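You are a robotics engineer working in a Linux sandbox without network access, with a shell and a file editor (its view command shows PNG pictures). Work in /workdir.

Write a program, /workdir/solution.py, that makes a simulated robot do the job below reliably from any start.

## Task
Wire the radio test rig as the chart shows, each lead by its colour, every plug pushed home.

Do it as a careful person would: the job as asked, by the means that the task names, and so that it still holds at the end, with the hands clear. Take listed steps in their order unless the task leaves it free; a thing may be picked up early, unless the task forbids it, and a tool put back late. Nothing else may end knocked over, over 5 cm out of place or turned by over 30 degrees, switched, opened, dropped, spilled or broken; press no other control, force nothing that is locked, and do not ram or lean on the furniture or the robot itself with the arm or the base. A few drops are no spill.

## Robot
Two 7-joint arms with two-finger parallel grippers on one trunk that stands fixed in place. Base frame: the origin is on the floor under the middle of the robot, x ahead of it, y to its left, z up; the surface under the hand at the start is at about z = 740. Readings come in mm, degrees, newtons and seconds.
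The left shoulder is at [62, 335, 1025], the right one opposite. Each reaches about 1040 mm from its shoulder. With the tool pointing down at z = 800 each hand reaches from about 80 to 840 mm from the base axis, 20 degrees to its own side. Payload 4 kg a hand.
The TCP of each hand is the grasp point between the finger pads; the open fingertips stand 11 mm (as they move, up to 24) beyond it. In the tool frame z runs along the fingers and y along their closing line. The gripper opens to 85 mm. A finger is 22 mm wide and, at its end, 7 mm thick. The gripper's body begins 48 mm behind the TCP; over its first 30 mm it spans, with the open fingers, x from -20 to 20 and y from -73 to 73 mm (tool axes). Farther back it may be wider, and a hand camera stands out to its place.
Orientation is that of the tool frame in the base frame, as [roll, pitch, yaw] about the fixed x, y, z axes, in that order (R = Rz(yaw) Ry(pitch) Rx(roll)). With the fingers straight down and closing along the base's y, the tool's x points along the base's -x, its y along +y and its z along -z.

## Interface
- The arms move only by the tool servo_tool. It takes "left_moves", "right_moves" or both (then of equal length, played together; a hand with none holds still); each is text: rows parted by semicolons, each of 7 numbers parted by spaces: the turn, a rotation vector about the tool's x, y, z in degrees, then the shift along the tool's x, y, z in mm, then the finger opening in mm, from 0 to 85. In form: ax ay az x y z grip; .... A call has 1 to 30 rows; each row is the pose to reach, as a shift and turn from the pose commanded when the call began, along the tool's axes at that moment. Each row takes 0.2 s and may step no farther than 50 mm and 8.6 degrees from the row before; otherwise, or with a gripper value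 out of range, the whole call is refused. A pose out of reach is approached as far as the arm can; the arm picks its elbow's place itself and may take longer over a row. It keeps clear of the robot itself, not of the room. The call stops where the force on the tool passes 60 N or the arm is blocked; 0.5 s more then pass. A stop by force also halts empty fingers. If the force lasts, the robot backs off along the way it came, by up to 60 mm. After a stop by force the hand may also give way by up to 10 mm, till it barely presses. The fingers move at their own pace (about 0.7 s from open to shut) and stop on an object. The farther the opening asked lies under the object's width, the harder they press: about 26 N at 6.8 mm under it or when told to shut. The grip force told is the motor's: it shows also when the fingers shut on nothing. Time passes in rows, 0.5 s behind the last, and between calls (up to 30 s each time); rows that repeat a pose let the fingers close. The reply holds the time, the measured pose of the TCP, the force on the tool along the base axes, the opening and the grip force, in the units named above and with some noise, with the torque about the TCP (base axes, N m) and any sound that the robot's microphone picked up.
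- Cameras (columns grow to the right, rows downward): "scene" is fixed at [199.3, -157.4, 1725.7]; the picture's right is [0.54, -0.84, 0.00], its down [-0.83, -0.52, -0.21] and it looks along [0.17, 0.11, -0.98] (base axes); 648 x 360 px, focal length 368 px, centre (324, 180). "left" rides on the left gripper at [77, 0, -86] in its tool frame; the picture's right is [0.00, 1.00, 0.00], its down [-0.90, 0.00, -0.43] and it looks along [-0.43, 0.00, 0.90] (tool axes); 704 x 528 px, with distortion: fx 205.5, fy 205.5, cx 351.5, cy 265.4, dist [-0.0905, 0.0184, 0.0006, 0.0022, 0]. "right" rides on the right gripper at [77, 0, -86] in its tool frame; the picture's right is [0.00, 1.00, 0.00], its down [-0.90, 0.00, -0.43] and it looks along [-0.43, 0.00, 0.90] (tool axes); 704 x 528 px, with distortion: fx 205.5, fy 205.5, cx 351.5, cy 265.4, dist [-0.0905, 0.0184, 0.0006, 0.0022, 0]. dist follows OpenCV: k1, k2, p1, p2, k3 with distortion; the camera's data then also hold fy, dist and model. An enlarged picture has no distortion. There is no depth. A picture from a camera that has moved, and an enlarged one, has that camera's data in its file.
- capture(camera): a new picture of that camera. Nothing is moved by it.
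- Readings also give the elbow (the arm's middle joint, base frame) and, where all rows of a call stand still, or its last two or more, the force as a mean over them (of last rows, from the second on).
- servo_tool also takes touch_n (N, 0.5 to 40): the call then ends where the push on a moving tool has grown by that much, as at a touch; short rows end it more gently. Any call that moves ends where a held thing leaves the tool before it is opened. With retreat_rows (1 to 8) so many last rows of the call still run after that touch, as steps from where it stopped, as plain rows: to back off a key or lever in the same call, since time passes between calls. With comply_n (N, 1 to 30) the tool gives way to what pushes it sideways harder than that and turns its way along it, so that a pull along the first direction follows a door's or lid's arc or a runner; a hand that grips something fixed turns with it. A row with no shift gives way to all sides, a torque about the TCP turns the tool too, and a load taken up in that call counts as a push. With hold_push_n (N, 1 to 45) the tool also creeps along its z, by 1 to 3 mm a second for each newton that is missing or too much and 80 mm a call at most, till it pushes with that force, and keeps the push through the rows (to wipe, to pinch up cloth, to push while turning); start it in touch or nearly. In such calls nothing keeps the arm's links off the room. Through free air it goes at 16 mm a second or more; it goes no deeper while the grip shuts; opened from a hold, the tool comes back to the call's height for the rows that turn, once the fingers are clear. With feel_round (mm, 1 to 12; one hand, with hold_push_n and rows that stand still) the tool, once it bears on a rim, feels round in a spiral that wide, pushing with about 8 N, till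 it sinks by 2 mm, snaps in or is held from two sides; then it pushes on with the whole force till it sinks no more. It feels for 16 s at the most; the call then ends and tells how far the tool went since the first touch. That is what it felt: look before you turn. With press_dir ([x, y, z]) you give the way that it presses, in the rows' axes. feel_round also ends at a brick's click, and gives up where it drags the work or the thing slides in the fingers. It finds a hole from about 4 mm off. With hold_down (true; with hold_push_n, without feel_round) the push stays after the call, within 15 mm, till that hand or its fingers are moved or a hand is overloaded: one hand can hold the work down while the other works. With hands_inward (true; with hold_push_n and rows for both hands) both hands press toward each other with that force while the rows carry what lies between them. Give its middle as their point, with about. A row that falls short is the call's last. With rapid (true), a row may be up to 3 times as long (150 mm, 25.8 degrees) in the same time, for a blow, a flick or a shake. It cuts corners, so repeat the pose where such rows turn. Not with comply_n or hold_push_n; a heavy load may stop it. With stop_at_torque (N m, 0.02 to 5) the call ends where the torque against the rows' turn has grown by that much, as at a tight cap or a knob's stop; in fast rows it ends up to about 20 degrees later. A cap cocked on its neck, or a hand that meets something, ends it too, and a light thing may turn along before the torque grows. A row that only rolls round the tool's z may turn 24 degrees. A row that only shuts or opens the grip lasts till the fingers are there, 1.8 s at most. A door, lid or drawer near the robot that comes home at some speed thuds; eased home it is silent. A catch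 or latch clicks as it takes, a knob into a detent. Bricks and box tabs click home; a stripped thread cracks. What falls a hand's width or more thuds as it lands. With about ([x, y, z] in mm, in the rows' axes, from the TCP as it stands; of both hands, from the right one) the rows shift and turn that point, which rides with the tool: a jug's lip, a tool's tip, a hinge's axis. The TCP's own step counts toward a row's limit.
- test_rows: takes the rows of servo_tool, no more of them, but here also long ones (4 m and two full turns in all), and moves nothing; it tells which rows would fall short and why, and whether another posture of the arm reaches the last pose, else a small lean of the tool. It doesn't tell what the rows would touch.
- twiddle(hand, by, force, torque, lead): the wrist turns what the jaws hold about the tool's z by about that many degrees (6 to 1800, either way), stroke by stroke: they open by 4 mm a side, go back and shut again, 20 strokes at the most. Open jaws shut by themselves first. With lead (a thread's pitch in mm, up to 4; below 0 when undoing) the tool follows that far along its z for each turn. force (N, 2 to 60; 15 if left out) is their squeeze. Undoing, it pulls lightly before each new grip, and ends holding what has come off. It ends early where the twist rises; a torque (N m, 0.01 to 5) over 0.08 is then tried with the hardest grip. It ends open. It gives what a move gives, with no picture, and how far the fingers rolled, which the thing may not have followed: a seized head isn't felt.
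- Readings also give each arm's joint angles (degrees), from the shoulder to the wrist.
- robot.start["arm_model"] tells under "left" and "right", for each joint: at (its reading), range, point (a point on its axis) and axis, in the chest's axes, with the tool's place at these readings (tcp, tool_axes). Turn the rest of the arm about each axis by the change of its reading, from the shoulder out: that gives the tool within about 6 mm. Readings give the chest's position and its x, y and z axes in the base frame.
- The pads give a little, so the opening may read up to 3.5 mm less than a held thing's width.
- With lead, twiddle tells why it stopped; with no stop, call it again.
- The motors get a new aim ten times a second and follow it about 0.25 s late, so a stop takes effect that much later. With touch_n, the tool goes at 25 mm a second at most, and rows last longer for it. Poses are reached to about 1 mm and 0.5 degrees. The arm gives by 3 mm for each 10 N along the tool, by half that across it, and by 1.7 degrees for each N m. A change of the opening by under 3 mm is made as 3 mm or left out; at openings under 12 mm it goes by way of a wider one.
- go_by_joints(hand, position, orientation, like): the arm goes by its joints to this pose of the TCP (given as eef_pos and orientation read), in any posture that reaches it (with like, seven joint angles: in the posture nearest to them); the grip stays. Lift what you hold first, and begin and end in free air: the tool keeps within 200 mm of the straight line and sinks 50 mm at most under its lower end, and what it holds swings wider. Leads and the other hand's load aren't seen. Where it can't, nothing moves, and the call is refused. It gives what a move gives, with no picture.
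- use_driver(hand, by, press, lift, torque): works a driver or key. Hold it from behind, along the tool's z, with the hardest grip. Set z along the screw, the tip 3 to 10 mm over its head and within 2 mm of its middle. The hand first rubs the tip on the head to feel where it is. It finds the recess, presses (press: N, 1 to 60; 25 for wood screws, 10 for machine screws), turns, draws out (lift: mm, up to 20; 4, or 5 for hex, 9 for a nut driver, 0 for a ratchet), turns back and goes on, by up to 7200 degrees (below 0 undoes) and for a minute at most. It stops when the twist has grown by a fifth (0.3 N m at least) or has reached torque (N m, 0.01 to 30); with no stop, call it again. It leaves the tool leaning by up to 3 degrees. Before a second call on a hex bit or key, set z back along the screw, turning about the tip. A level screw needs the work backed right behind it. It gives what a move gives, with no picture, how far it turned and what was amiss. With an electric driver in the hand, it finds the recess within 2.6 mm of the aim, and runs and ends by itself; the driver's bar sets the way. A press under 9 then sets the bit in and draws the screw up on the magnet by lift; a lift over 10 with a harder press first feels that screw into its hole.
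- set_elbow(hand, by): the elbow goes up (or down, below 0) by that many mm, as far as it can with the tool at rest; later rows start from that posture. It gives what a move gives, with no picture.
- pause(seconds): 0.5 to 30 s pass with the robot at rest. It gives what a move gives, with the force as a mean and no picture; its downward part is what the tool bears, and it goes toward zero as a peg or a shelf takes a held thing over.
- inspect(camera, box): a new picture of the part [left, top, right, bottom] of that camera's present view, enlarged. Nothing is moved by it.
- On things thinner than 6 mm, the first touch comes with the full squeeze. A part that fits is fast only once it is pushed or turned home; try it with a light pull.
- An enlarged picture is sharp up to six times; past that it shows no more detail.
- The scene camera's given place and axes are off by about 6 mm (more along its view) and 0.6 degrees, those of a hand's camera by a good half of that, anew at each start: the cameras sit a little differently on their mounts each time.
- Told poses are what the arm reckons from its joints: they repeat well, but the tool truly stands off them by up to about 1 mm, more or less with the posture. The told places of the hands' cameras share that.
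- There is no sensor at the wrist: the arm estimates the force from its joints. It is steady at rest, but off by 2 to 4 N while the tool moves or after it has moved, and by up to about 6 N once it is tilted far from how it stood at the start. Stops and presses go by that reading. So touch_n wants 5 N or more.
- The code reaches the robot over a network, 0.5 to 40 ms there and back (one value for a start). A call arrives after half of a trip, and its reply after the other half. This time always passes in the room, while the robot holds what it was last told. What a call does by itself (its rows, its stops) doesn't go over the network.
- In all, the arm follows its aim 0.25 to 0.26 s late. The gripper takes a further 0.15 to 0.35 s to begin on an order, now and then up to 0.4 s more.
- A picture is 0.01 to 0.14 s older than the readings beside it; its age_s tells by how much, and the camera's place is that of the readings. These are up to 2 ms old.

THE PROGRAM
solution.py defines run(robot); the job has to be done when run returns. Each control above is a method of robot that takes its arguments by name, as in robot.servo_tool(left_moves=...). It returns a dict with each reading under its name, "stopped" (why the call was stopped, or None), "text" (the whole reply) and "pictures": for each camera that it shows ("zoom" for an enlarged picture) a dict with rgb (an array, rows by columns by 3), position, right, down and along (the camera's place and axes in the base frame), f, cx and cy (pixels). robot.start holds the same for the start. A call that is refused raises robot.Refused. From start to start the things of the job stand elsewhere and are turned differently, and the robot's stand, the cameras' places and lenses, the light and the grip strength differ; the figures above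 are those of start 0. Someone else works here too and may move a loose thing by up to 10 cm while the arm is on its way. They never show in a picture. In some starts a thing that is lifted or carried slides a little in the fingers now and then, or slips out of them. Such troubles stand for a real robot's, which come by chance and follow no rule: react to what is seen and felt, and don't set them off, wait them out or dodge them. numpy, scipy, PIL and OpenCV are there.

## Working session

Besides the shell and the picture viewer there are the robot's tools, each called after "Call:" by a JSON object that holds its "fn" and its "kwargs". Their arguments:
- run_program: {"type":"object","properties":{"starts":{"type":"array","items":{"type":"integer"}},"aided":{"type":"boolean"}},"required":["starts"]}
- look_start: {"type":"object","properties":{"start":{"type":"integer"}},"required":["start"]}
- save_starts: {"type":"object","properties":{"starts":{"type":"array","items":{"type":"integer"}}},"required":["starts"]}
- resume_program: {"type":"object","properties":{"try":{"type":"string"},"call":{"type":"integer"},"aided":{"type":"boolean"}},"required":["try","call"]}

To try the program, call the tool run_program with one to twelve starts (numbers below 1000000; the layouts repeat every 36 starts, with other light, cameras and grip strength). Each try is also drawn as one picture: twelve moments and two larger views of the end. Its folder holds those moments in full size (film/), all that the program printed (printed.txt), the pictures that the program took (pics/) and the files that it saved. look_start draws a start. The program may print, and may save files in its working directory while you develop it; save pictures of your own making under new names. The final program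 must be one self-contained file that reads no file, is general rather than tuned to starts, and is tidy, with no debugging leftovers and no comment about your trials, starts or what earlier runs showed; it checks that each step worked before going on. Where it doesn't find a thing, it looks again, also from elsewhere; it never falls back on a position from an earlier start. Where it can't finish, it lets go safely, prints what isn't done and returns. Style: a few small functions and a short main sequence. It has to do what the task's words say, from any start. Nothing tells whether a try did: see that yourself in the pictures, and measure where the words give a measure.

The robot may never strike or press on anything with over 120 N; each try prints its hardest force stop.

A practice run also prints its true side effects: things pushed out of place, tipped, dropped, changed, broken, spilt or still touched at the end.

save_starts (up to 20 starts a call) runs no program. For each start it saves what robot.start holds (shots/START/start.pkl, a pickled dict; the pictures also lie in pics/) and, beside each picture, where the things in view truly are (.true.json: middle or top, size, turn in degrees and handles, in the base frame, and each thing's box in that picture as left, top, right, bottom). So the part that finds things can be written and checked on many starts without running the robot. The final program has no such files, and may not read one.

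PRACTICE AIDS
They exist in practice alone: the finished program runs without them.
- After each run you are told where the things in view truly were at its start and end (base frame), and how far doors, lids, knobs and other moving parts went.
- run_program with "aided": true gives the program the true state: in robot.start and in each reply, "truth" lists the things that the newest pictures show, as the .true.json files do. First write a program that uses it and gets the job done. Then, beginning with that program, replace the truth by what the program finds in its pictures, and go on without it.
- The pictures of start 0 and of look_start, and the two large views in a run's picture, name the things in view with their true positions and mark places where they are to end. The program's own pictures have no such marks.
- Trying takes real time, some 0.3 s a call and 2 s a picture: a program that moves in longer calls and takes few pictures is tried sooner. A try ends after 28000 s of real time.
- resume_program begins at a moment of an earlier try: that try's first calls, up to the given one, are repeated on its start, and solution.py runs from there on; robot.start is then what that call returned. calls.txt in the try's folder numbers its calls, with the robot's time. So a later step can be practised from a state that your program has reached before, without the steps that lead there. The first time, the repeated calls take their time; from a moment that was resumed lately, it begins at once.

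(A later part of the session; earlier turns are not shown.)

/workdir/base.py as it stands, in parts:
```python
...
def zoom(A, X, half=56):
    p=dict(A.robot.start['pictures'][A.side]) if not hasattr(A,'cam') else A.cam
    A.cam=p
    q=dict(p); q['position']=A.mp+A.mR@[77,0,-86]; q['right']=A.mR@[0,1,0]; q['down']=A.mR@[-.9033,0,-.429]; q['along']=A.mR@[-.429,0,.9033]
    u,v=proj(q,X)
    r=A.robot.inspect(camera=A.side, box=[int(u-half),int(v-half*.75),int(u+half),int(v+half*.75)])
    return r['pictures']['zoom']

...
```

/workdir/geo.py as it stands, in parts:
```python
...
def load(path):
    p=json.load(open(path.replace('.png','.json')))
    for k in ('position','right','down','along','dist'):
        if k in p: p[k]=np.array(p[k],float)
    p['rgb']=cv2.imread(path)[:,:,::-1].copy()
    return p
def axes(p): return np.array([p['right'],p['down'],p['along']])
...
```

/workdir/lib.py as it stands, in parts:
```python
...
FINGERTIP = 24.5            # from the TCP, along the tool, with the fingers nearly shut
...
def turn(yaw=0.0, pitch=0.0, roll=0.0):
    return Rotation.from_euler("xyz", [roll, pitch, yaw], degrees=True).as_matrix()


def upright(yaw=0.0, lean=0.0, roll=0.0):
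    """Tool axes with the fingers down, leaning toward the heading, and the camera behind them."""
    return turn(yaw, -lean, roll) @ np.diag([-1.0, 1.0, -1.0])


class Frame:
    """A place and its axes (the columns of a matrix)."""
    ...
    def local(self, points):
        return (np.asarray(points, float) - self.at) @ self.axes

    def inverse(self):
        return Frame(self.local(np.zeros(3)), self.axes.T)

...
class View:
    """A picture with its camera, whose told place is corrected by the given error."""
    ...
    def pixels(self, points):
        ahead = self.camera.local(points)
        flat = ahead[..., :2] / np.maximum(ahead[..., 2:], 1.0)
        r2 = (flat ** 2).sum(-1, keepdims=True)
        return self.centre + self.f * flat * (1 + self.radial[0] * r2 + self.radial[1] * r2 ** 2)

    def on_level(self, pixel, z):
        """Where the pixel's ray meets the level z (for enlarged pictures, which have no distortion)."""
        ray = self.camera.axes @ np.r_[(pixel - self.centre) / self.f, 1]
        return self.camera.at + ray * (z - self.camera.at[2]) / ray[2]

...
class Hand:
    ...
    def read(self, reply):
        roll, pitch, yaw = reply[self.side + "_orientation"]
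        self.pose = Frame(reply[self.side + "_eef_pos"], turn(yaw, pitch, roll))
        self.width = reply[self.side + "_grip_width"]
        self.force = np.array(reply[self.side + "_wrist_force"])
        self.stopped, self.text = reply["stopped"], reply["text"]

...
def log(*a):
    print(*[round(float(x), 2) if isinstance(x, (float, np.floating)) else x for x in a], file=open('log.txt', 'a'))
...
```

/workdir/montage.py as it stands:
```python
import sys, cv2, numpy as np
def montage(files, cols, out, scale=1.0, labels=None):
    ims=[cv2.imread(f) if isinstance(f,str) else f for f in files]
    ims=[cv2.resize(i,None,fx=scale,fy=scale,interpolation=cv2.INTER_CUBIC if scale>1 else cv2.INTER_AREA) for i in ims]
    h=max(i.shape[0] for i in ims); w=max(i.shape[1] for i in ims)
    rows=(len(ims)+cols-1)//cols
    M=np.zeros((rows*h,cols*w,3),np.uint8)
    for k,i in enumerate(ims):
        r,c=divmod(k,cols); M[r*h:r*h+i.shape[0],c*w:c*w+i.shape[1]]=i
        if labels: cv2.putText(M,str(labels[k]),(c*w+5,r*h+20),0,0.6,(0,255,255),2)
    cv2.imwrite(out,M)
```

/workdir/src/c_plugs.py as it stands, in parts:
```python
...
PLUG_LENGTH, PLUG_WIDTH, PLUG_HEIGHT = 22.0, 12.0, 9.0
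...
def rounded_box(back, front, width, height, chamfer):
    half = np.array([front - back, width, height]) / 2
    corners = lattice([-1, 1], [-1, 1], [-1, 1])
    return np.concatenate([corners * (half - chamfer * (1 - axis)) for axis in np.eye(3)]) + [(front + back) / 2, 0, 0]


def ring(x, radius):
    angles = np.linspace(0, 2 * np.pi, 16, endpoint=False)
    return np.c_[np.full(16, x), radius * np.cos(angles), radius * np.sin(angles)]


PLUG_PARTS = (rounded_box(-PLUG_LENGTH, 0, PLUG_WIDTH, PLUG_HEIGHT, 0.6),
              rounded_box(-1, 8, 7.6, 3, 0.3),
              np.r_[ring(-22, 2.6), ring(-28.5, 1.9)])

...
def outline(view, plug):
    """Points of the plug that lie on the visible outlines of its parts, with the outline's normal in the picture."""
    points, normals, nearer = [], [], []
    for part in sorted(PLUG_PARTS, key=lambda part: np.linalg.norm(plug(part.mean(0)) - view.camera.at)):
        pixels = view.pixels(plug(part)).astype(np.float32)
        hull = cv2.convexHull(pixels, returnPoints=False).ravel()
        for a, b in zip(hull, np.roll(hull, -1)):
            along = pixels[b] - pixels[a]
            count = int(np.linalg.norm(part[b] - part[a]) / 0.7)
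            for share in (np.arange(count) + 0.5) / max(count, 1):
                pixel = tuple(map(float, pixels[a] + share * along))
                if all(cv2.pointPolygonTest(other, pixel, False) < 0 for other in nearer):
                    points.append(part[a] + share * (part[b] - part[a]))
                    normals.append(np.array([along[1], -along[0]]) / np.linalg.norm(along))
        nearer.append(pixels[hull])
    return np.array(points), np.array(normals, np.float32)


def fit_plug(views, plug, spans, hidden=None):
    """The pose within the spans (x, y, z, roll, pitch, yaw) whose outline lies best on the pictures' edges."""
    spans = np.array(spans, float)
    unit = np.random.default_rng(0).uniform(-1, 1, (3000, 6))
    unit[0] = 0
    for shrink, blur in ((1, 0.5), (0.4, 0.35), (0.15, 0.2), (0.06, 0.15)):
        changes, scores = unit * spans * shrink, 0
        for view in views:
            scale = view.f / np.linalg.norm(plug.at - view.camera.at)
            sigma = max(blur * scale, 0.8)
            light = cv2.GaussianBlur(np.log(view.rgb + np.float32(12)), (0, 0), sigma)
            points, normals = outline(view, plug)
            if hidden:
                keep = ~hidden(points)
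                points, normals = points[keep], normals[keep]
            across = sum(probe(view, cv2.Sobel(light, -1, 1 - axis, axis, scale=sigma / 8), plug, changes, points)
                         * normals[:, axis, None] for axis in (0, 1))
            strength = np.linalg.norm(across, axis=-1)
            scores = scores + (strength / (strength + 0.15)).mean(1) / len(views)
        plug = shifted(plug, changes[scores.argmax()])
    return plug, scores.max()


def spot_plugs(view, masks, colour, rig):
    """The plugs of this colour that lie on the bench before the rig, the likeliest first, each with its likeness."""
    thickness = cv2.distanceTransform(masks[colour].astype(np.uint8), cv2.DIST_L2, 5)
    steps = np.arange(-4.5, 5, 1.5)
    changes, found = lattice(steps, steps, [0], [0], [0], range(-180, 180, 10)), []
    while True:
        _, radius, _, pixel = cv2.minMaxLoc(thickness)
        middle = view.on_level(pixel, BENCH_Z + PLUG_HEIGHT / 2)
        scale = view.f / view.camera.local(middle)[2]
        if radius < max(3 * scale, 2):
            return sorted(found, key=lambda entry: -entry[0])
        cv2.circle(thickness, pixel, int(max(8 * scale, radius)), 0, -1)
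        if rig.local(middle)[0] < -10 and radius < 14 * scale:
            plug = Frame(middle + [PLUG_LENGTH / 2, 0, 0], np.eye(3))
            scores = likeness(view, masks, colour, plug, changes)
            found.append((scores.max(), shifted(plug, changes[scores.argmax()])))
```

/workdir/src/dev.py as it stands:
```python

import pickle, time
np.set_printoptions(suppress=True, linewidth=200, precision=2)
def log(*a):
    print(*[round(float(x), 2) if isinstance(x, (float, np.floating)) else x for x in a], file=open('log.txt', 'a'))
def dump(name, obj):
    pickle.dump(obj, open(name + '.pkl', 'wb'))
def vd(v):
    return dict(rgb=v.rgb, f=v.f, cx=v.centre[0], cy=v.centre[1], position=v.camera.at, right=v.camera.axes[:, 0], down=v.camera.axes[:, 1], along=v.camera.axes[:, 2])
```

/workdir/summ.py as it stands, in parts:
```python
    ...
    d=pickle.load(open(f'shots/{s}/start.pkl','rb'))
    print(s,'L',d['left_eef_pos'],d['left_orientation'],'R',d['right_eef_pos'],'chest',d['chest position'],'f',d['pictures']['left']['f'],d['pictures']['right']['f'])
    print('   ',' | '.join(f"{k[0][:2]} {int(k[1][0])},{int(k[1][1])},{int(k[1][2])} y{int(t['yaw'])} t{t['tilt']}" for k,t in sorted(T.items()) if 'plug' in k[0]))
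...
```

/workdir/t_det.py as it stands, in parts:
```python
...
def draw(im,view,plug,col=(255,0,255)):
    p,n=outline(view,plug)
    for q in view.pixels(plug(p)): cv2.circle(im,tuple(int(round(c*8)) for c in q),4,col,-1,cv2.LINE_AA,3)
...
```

View /workdir/v/a.png

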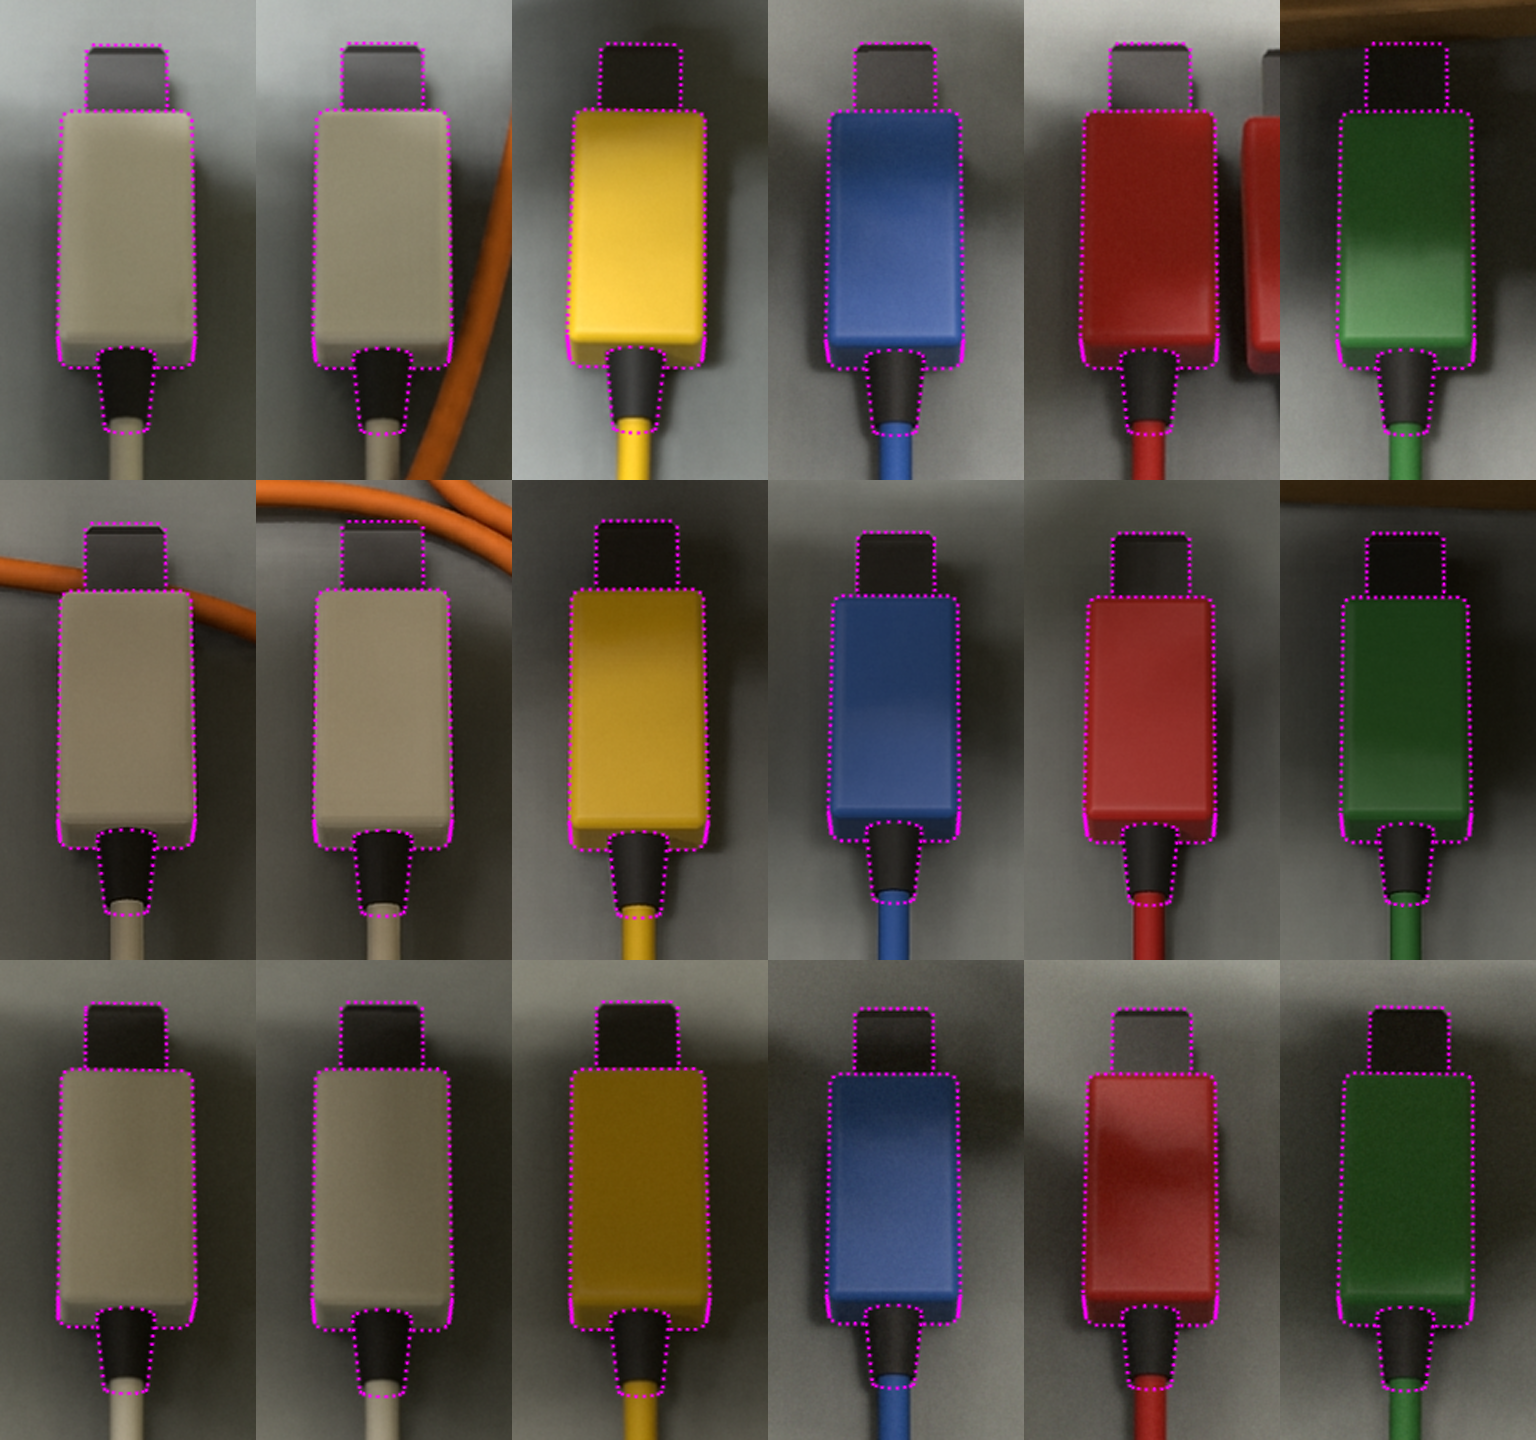

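```bash
cd /workdir && python3 - <<'EOF'
s=open('/workdir/src/c_plugs.py').read()
s=s.replace("count = int(np.linalg.norm(part[b] - part[a]) / 0.7)","count = int(round(np.linalg.norm(along) / view.scale_at(plug.at) / 0.5))")
s=s.replace("scale = view.f / np.linalg.norm(plug.at - view.camera.at)\n            sigma = max(blur * scale, 0.8)","sigma = max(blur * view.scale_at(plug.at), 0.8)")
s=s.replace("scale = view.f / view.camera.local(middle)[2]","scale = view.scale_at(middle)")
s=s.replace(", spans, hidden=None)",", spans)").replace('''            if hidden:
                keep = ~hidden(points)
                points, normals = points[keep], normals[keep]
''','')
s=s.replace("np.r_[ring(-22, 2.6), ring(-28.5, 1.9)])","np.r_[ring(-22, 2.6), ring(-28, 1.9)],\n              np.r_[ring(-28, 1.5), ring(-30, 1.5)])")
s=s.replace("for part in sorted(PLUG_PARTS, key=lambda part: np.linalg.norm(plug(part.mean(0)) - view.camera.at)):","behind = plug.local(view.camera.at)[0] < -PLUG_LENGTH / 2\n    for part in PLUG_PARTS[::-1 if behind else 1]:")
s=s.replace('''PLUG_PARTS = (rounded_box(-PLUG_LENGTH, 0, PLUG_WIDTH, PLUG_HEIGHT, 0.6),
              rounded_box(-1, 8, 7.6, 3, 0.3),''','''PLUG_PARTS = (rounded_box(0, 8, 7.6, 3, 0.3),
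              rounded_box(-PLUG_LENGTH, 0, PLUG_WIDTH, PLUG_HEIGHT, 0.6),''')
open('/workdir/src/c_plugs.py','w').write(s)
s=open('/workdir/src/a_core.py').read()
s=s.replace('''    def on_level(''','''    def scale_at(self, point):
        return self.f / self.camera.local(point)[2]

    def on_level(''')
open('/workdir/src/a_core.py','w').write(s)
EOF
cat src/a_core.py src/b_rig.py src/c_plugs.py src/dev.py > lib.py
cat > t_dim.py <<'EOF'
import pickle,glob,cv2,numpy as np,time,lib,geo
from lib import *
from scipy.ndimage import map_coordinates
# measure offsets of real edges from the model outline, grouped by place
rows={}
for f in sorted(glob.glob('runs/01[01]*/data.pkl')):
    D=pickle.load(open(f,'rb'))
    for v,t,side,at,ax,w in D['close']:
        V=View(v); T=Frame(t['centre'],turn(t['yaw']+90))@Frame([7,0,0],np.eye(3)); T.at[2]=744.5
        p,e=fit_plug([V],T,[3,3,0,0,0,4])
        pts,n=outline(V,p); px=V.pixels(p(pts)); s=V.scale_at(p.at)
        c=V.pixels(p([-11,0,0]))
        L=cv2.GaussianBlur(V.rgb.astype(np.float32),(0,0),0.8)
        ts=np.arange(-4,4.01,.25)
        for q,nn,u in zip(pts,n,px):
            P=u+ts[:,None]*nn; prof=np.stack([map_coordinates(L[...,k],[P[:,1],P[:,0]],order=1) for k in range(3)],1)
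            g=np.linalg.norm(prof[4:]-prof[:-4],axis=1); o=ts[2:-2][g.argmax()]/s
            side_=abs(nn[0])>0.8
            key=('side' if side_ else 'end', 'nose' if q[0]>0.5 else 'front' if q[0]>-1 else 'body' if q[0]>-21 else 'rear' if q[0]>-22.1 and abs(q[1])>3 else 'boot0' if q[0]>-24.5 else 'boot1' if q[0]>-27.9 else 'cab0' if q[0]>-29.9 else 'cabend')
            if g.max()>4: rows.setdefault(key,[]).append(o)
for k,v in sorted(rows.items()): print(k,len(v),np.percentile(v,[25,50,75]).round(2))
EOF
python3 t_dim.py
```

```text
('end', 'boot0') 577 [0.   0.07 0.15]
('end', 'cab0') 415 [-0.12 -0.04  0.04]
('end', 'cabend') 96 [0.3  0.48 0.53]
('end', 'front') 1248 [-0.04 -0.04  0.04]
('end', 'nose') 764 [-0.22 -0.11 -0.07]
('end', 'rear') 664 [-0.15 -0.08 -0.04]
('side', 'body') 3767 [0.   0.04 0.08]
('side', 'boot0') 529 [0.04 0.08 0.12]
('side', 'boot1') 755 [0.   0.04 0.08]
('side', 'cab0') 390 [-0.18 -0.11 -0.05]
('side', 'cabend') 2 [-0.04  0.    0.04]
('side', 'front') 114 [-0.08 -0.04  0.  ]
('side', 'nose') 1087 [-0.04  0.04  0.07]
('side', 'rear') 526 [-0.07  0.    0.04]
```

```bash
cd /workdir && cat > t_hand.py <<'EOF'
import pickle,glob,cv2,numpy as np,time,lib,geo
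from lib import *
from t_det import draw
from montage import montage
D=pickle.load(open('shots/0/start.pkl','rb'))
r,p_,y=D['right_orientation']; pose=Frame(D['right_eef_pos'],turn(y,p_,r))
mount=pose.inverse()@View(D['pictures']['right']).told
err=np.array(eval([l for l in open('runs/010_start0/log.txt') if l.startswith('calibrated right')][0].split('[')[1].split(']')[0].strip().replace('  ',' ').replace('  ',' ').replace(' ',',')))
print(err)
ims=[]
for f in ['runs/005_start0/pics/0%d_zoom.png'%k for k in (27,29,32,35)]+sorted(glob.glob('runs/006*/pics/*zoom.png'))[-5:]:
    V=View(geo.load(f),err); tool=V.told@mount.inverse()
    g=tool@Frame([0,0,FINGERTIP],np.eye(3))
    ax=tool.axes@upright(0,15).T
    guess=Frame(g.at,ax)@Frame([12,0,1],np.eye(3))
    p,e=fit_plug([V],guess,[5,1.5,4,0,12,0])
    p,e=fit_plug([V],p,[2,.5,2,0,4,0])
    q=guess.inverse()@p
    print(f,g.at.round(1),p.at.round(1),q.at.round(1),Rotation.from_matrix(q.axes).as_rotvec(degrees=True).round(1),Rotation.from_matrix(p.axes).as_rotvec(degrees=True).round(1),round(e,2))
    im=V.rgb[:,:,::-1].copy(); draw(im,V,p); c=V.pixels(p([-11,0,0])).astype(int)
    ims.append(cv2.rotate(im[max(c[1]-190,0):c[1]+190,c[0]-110:c[0]+110],cv2.ROTATE_180))
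montage(ims,5,'v/a.png',1.6)
EOF
python3 t_hand.py
```

```text
Traceback (most recent call last):
  File "/workdir/t_hand.py", line 8, in <module>
    err=np.array(eval([l for l in open('runs/010_start0/log.txt') if l.startswith('calibrated right')][0].split('[')[1].split(']')[0].strip().replace('  ',' ').replace('  ',' ').replace(' ',',')))
                                  ~~~~^^^^^^^^^^^^^^^^^^^^^^^^^^^
FileNotFoundError: [Errno 2] No such file or directory: 'runs/010_start0/log.txt'
```

View /workdir/v/a.png

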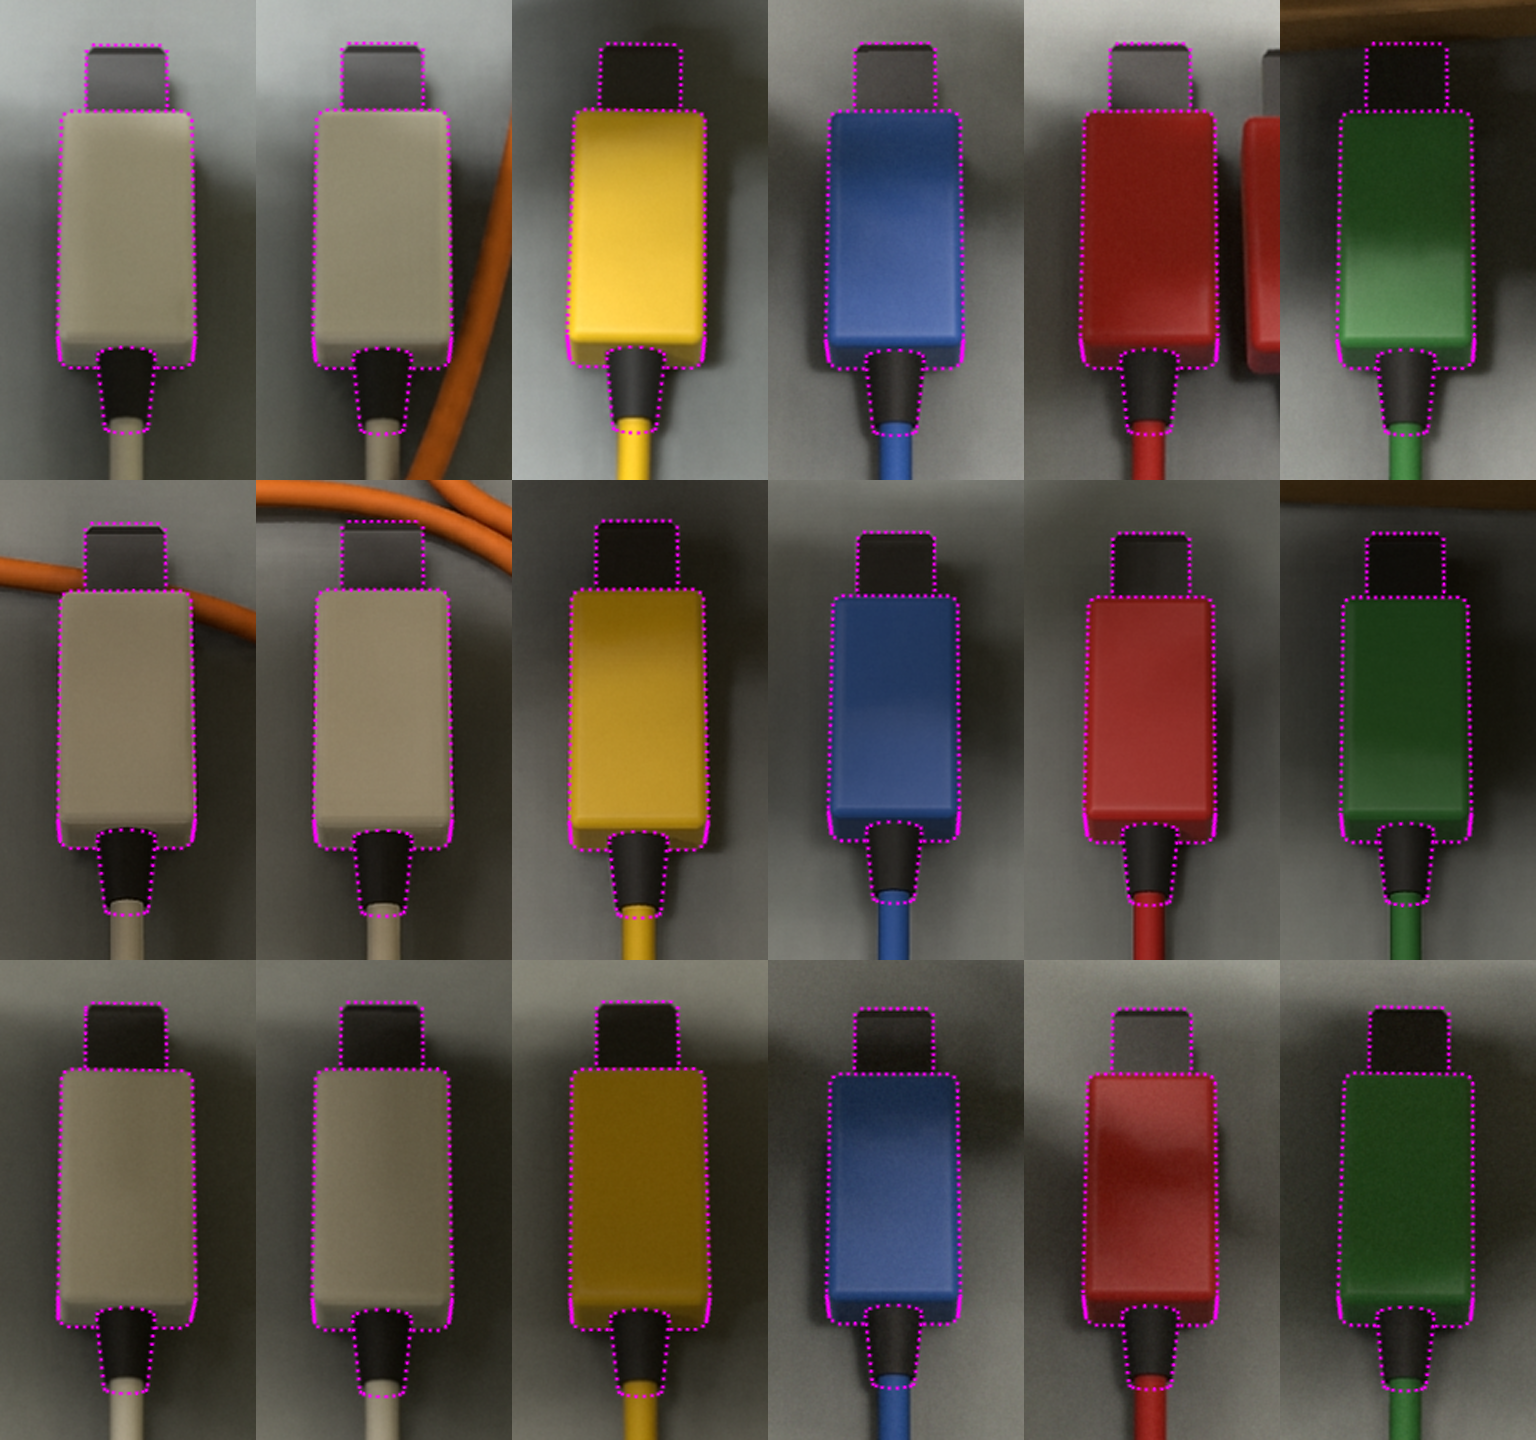

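```bash
cd /workdir && grep -h calibrated runs/010*/printed.txt runs/011*/log.txt; sed -i "s#runs/010_start0/log.txt#runs/010_start0/printed.txt#" t_hand.py && sed -i "s#^err=.*#err=np.array([l for l in open('runs/010_start0/printed.txt') if l.startswith('calibrated right')][0].split('[')[1].split(']')[0].split(),float)#" t_hand.py && python3 t_hand.py
```

```text
calibrated right [-0.3  -1.38 -1.04  0.31  0.09  0.08] [514.93 -99.25 766.86] -0.3 rms 0.28 9
calibrated left [ 0.03  0.22  1.88  0.28 -0.36 -0.06] [514.35 -99.63 767.67] -0.37 rms 0.21 9
calibrated right [-0.34  1.01 -5.24 -0.05 -0.12  0.09] [714.44 -48.87 766.62] 0.08 rms 0.12 8
calibrated left [-0.23  0.84  3.94  0.41 -0.17 -0.35] [715.66 -49.63 767.08] -0.07 rms 0.08 7
calibrated right [-0.23 -2.76  0.98 -0.23 -0.02 -0.5 ] [515.01 -50.01 766.58] 0.01 rms 0.1 9
calibrated left [-0.7   2.    3.24  0.1   0.19  0.16] [514.15 -48.88 767.91] -0.02 rms 0.11 9
calibrated right [ 1.72  2.39  1.12 -0.31 -0.29  0.24] [514.18 -50.29 767.32] -0.44 rms 0.17 9
calibrated left [-0.96 -0.51 -6.47 -0.23  0.24  0.13] [514.9  -49.51 767.43] -0.11 rms 0.13 9
calibrated right [ 1.61 -1.97  3.87 -0.04  0.49 -0.15] [514.84 -49.43 766.36] 0.02 rms 0.15 9
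calibrated left [-1.2   0.28 -2.84  0.38  0.04 -0.17] [515.67 -49.61 767.25] 0.18 rms 0.18 9
calibrated right [-0.18  1.52 -2.39  0.25 -0.28 -0.38] [514.46 -50.52 766.72] -0.1 rms 0.12 9
calibrated left [ 2.06 -1.36  2.14  0.12  0.29 -0.11] [513.94 -51.22 767.7 ] 0.09 rms 0.09 9
calibrated right [-2.17 -3.14  2.33  0.18  0.28  0.13] [514.83 -50.08 766.49] 0.1 rms 0.1 9
calibrated left [-2.38  1.63  5.94 -0.36 -0.27  0.56] [514.2  -51.22 767.52] -0.55 rms 0.29 9
calibrated right [-1.19 -1.13 -0.16  0.16 -0.22 -0.  ] [ 464.51 -149.03  767.02] 0.08 rms 0.11 6
calibrated left [ 1.2  -0.11 -1.83 -0.19 -0.55  0.24] [ 463.58 -150.13  767.52] -0.83 rms 0.23 9
[-0.3  -1.38 -1.04  0.31  0.09  0.08]
runs/005_start0/pics/027_zoom.png [ 419.8 -304.2  745. ] [ 432.6 -302.5  743.3] [ 0.9  0.5 -2.7] [-0.   0.4  0. ] [0.1 0.4 4.9] 0.59
runs/005_start0/pics/029_zoom.png [ 419.8 -304.2  745. ] [ 432.4 -301.8  743.5] [ 0.8  1.3 -2.5] [0.  0.4 0. ] [0.1 0.4 4.9] 0.57
runs/005_start0/pics/032_zoom.png [ 420.2 -304.1  770.3] [ 434.7 -301.6  767.5] [ 2.7  1.3 -3.9] [-0.  -0.7 -0. ] [ 0.2 -0.7  4.9] 0.54
runs/005_start0/pics/035_zoom.png [ 478.8 -218.5  767.1] [ 492.9 -217.1  764.8] [ 2.1  1.4 -3.4] [-0.  -0.2 -0. ] [ 0.  -0.3  0.1] 0.55
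runs/006_start0/pics/058_zoom.png [ 500.3 -220.2  767.6] [ 513.8 -218.8  765.6] [ 1.5  1.4 -2.9] [-0.  -0.5 -0. ] [0.2 0.1 0.2] 0.53
runs/006_start0/pics/063_zoom.png [ 504.3 -220.2  767.8] [ 515.7 -218.7  766.6] [-0.5  1.4 -2.1] [ 0.   2.6 -0. ] [0.2 3.5 0.2] 0.49
runs/006_start0/pics/067_zoom.png [ 504.4 -220.4  767.8] [ 516.  -219.   767.1] [-0.4  1.4 -1.6] [-0.  0. -0.] [0.1 0.6 0.1] 0.67
runs/006_start0/pics/070_zoom.png [ 509.5 -220.4  797.9] [ 520.5 -222.   800.2] [-1.  -1.6  1.3] [ -0. -15.   0.] [  0.  -15.1   0.1] 0.19
runs/006_start0/pics/077_zoom.png [555.   55.3 978.5] [558.7  43.  986.5] [ 2.7 -1.4 -4.3] [  0.  -12.3  -0. ] [-33.4 -50.3 -61.4] 0.01
```

View /workdir/v/a.png

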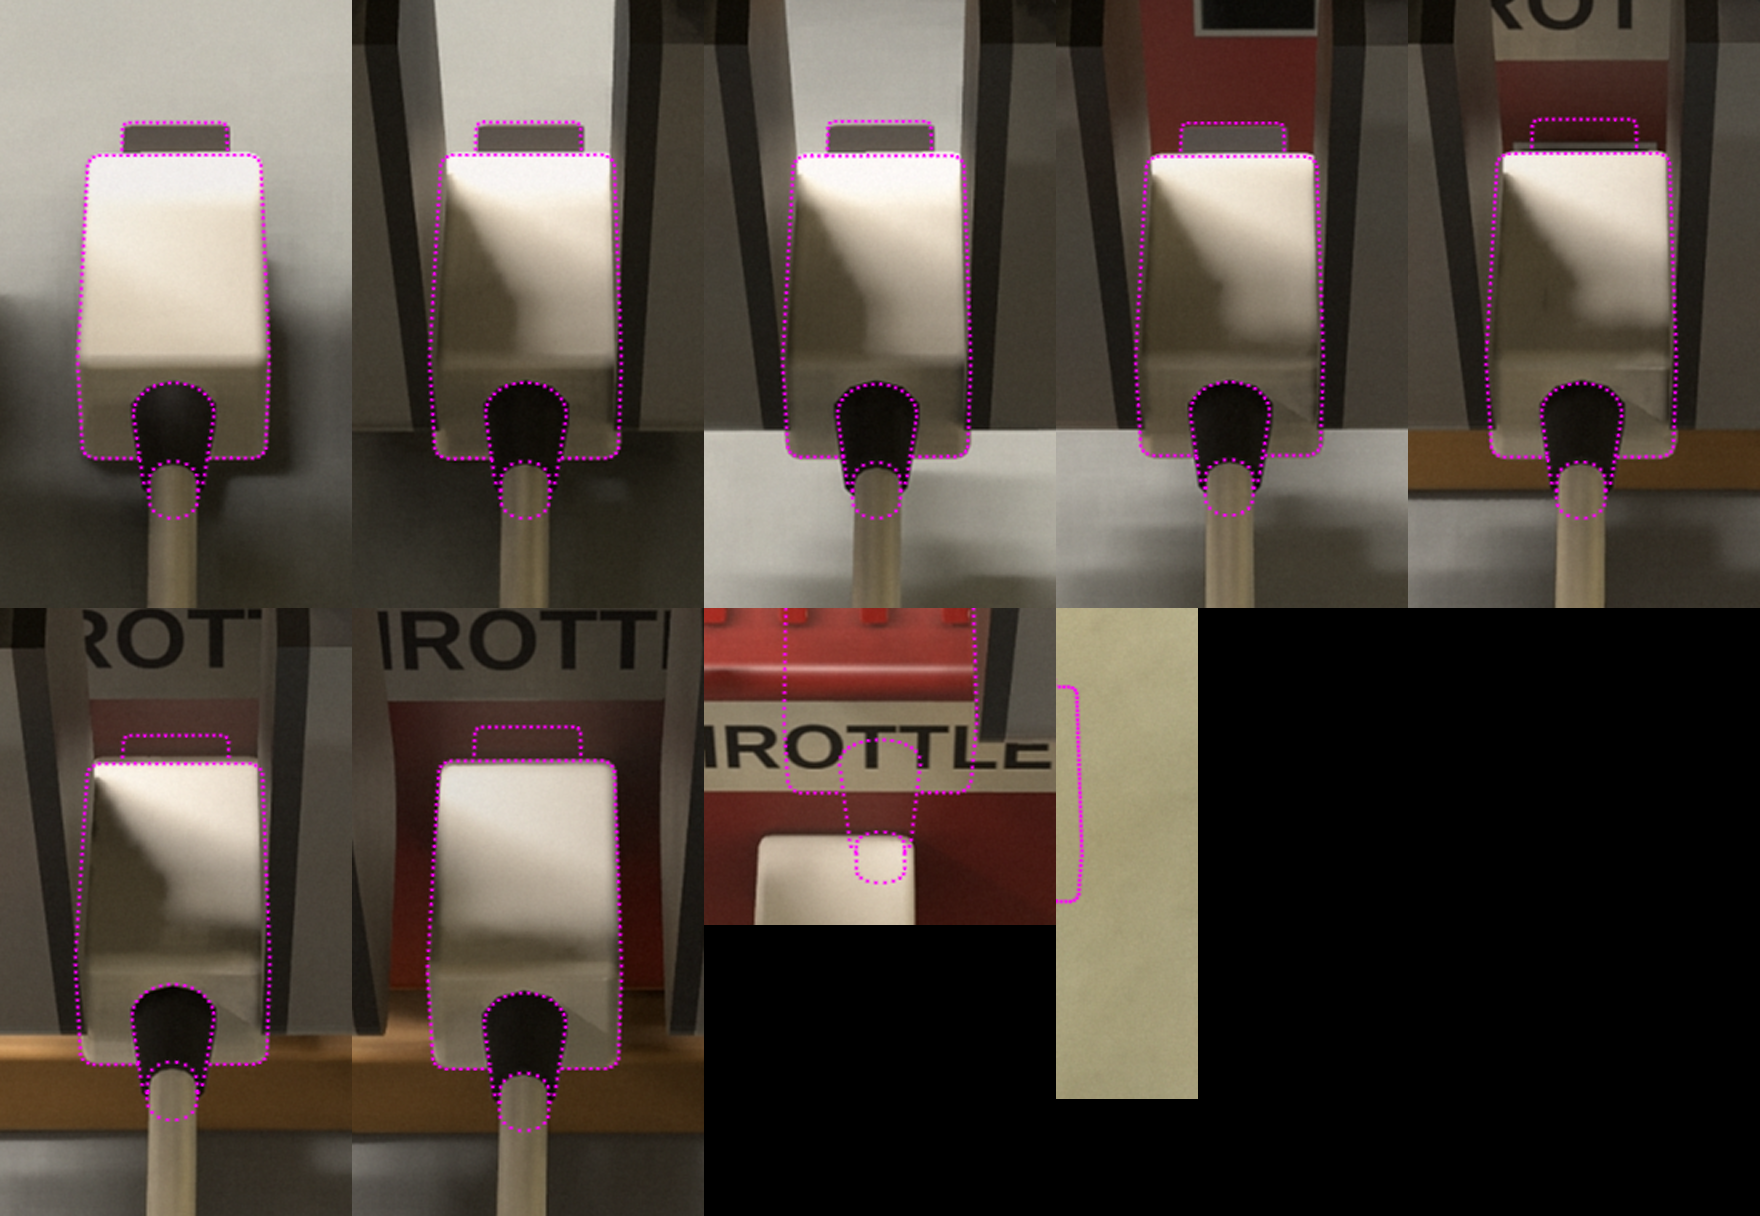

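```bash
cd /workdir && grep -h "heard" -r runs/006_start0/printed.txt runs/007_start0/printed.txt | head -5 | cut -c1-700; cat runs/011_start64/log.txt | cut -c1-200 | tail -14; sed -n 1,60p base.py; cat runs/011_start64/calls.txt | sed -n 55,75p
```

```text
step9 46.7 [497.9, -220.3, 791.2] [179.9, 14.6, -179.9] F [-8.2, 0.7, 3.0] g 12.0 25.4 None ['heard: snap']
   in 37.6 [498.4, -220.1, 791.7] [179.9, 13.7, 179.9] F [-21.7, 1.5, 8.7] g 12.0 25.8 None ['heard: snap']
   out 39.9 [482.9, -220.8, 792.0] [-180.0, 15.1, 179.7] F [0.2, 0.8, -0.4] g 12.0 25.9 None ['heard: pop']
   in 45.6 [498.4, -219.9, 791.5] [-180.0, 13.8, 179.8] F [-19.5, -0.5, 9.6] g 12.0 25.3 None ['heard: snap']
   out 47.9 [483.0, -219.9, 791.8] [-180.0, 15.1, 179.7] F [-1.1, 0.8, 1.0] g 12.0 25.6 None ['heard: pop']
cal right -35 20 0 [0.93 0.94 0.93 0.94 0.93 0.92] [ 66.8  -0.9 -68.8  -0.8]
cal right 0 8 -15 [0.92 0.92 0.9  0.9  0.91 0.89] [ 68.    0.5 -66.5   0.5]
cal right 0 8 15 [0.88 0.89 0.91 0.92 0.92 0.93] [ 67.3  -0.1 -67.8   0.1]
calibrated right [-1.19 -1.13 -0.16  0.16 -0.22 -0.  ] [ 464.51 -149.03  767.02] 0.08 rms 0.11 6
cal left 0 20 0 [0.91 0.88 0.93 0.92 0.91 0.92] [ 67.5  -1.1 -67.5  -2.4]
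cal left 0 20 0 [0.91 0.91 0.94 0.93 0.94 0.92] [ 67.5   0.1 -67.4   0.1]
cal left 35 20 0 [0.9  0.86 0.91 0.92 0.91 0.92] [ 67.6   0.2 -67.4   0.1]
cal left 30 35 -15 [0.9  0.89 0.91 0.92 0.92 0.92] [ 66.3   1.1 -68.1   1. ]
cal left 0 42 0 [0.89 0.9  0.93 0.92 0.94 0.89] [ 66.8   0.1 -68.9   0.3]
cal left -30 35 15 [0.93 0.93 0.94 0.93 0.93 0.9 ] [ 67.3   0.3 -67.9   0.3]
cal left -35 20 0 [0.91 0.9  0.9  0.91 0.91 0.89] [ 67.9   0.5 -66.6   1.5]
cal left 0 8 -15 [0.88 0.89 0.87 0.89 0.86 0.82] [ 67.9  -0.4 -66.7   1.3]
cal left 0 8 15 [0.87 0.83 0.89 0.91 0.91 0.9 ] [ 67.5  -0.2 -67.2   0.5]
calibrated left [ 1.2  -0.11 -1.83 -0.19 -0.55  0.24] [ 463.58 -150.13  767.52] -0.83 rms 0.23 9
import pickle, time
import numpy as np, cv2
from scipy.spatial.transform import Rotation as Rot

def down(yaw=0.0, pitch=0.0):
    return (Rot.from_euler('z', yaw, degrees=True)*Rot.from_euler('y', pitch, degrees=True)).as_matrix() @ np.diag([-1.,1,-1])

class Arm:
    def __init__(s, robot, side):
        s.robot, s.side = robot, side
        s.take(robot.start); s.p, s.R = s.mp.copy(), s.mR.copy(); s.grip = 85
    def take(s, r):
        s.r = r
        s.mp = np.array(r[s.side+'_eef_pos'], float)
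        s.mR = Rot.from_euler('xyz', r[s.side+'_orientation'], degrees=True).as_matrix()
    def go(s, p=None, R=None, grip=None, step=40, hold=0, **kw):
        p = s.p if p is None else np.array(p, float); R = s.R if R is None else R
        g = s.grip if grip is None else grip
        d = s.R.T @ (p - s.p); w = Rot.from_matrix(s.R.T @ R).as_rotvec(degrees=True)
        n = int(max(1, np.ceil(np.linalg.norm(d)/step), np.ceil(np.linalg.norm(w)/8)))
        rows = [np.r_[w*k/n, d*k/n, g] for k in list(range(1, n+1))+[n]*hold]
        r = s.robot.servo_tool(**{s.side+'_moves': ';'.join(' '.join(f'{v:.3f}' for v in x) for x in rows)}, **kw)
        s.take(r); s.p, s.R, s.grip = p.copy(), R.copy(), g
        if r['stopped']: s.p, s.R = s.mp.copy(), s.mR.copy()
        return r

def proj(p,X):
    X=np.array(X,float); c=(X-p['position'])@np.array([p['right'],p['down'],p['along']]).T
    x,y=c[...,0]/c[...,2],c[...,1]/c[...,2]
    if 'dist' in p:
        k1,k2,p1,p2,k3=p['dist']; r2=x*x+y*y; f=1+k1*r2+k2*r2*r2+k3*r2**3
        x,y=x*f+2*p1*x*y+p2*(r2+2*x*x), y*f+p1*(r2+2*y*y)+2*p2*x*y
    return np.stack([x*p['f']+p['cx'],y*p.get('fy',p['f'])+p['cy']],-1)

def zoom(A, X, half=56):
    p=dict(A.robot.start['pictures'][A.side]) if not hasattr(A,'cam') else A.cam
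    A.cam=p
    q=dict(p); q['position']=A.mp+A.mR@[77,0,-86]; q['right']=A.mR@[0,1,0]; q['down']=A.mR@[-.9033,0,-.429]; q['along']=A.mR@[-.429,0,.9033]
    u,v=proj(q,X)
    r=A.robot.inspect(camera=A.side, box=[int(u-half),int(v-half*.75),int(u+half),int(v+half*.75)])
    return r['pictures']['zoom']

def st(A,tag=''):
    r=A.r; s=A.side
    print(tag, r['time_s'], r[s+'_eef_pos'], r[s+'_orientation'], 'F',r[s+'_wrist_force'],'g',r[s+'_grip_width'],r[s+'_gripper_force'],r['stopped'], [l for l in r['text'].split('\n') if not l.startswith(('left','right','chest','time'))])
55 86.8 s inspect
56 90.2 s servo_tool
```

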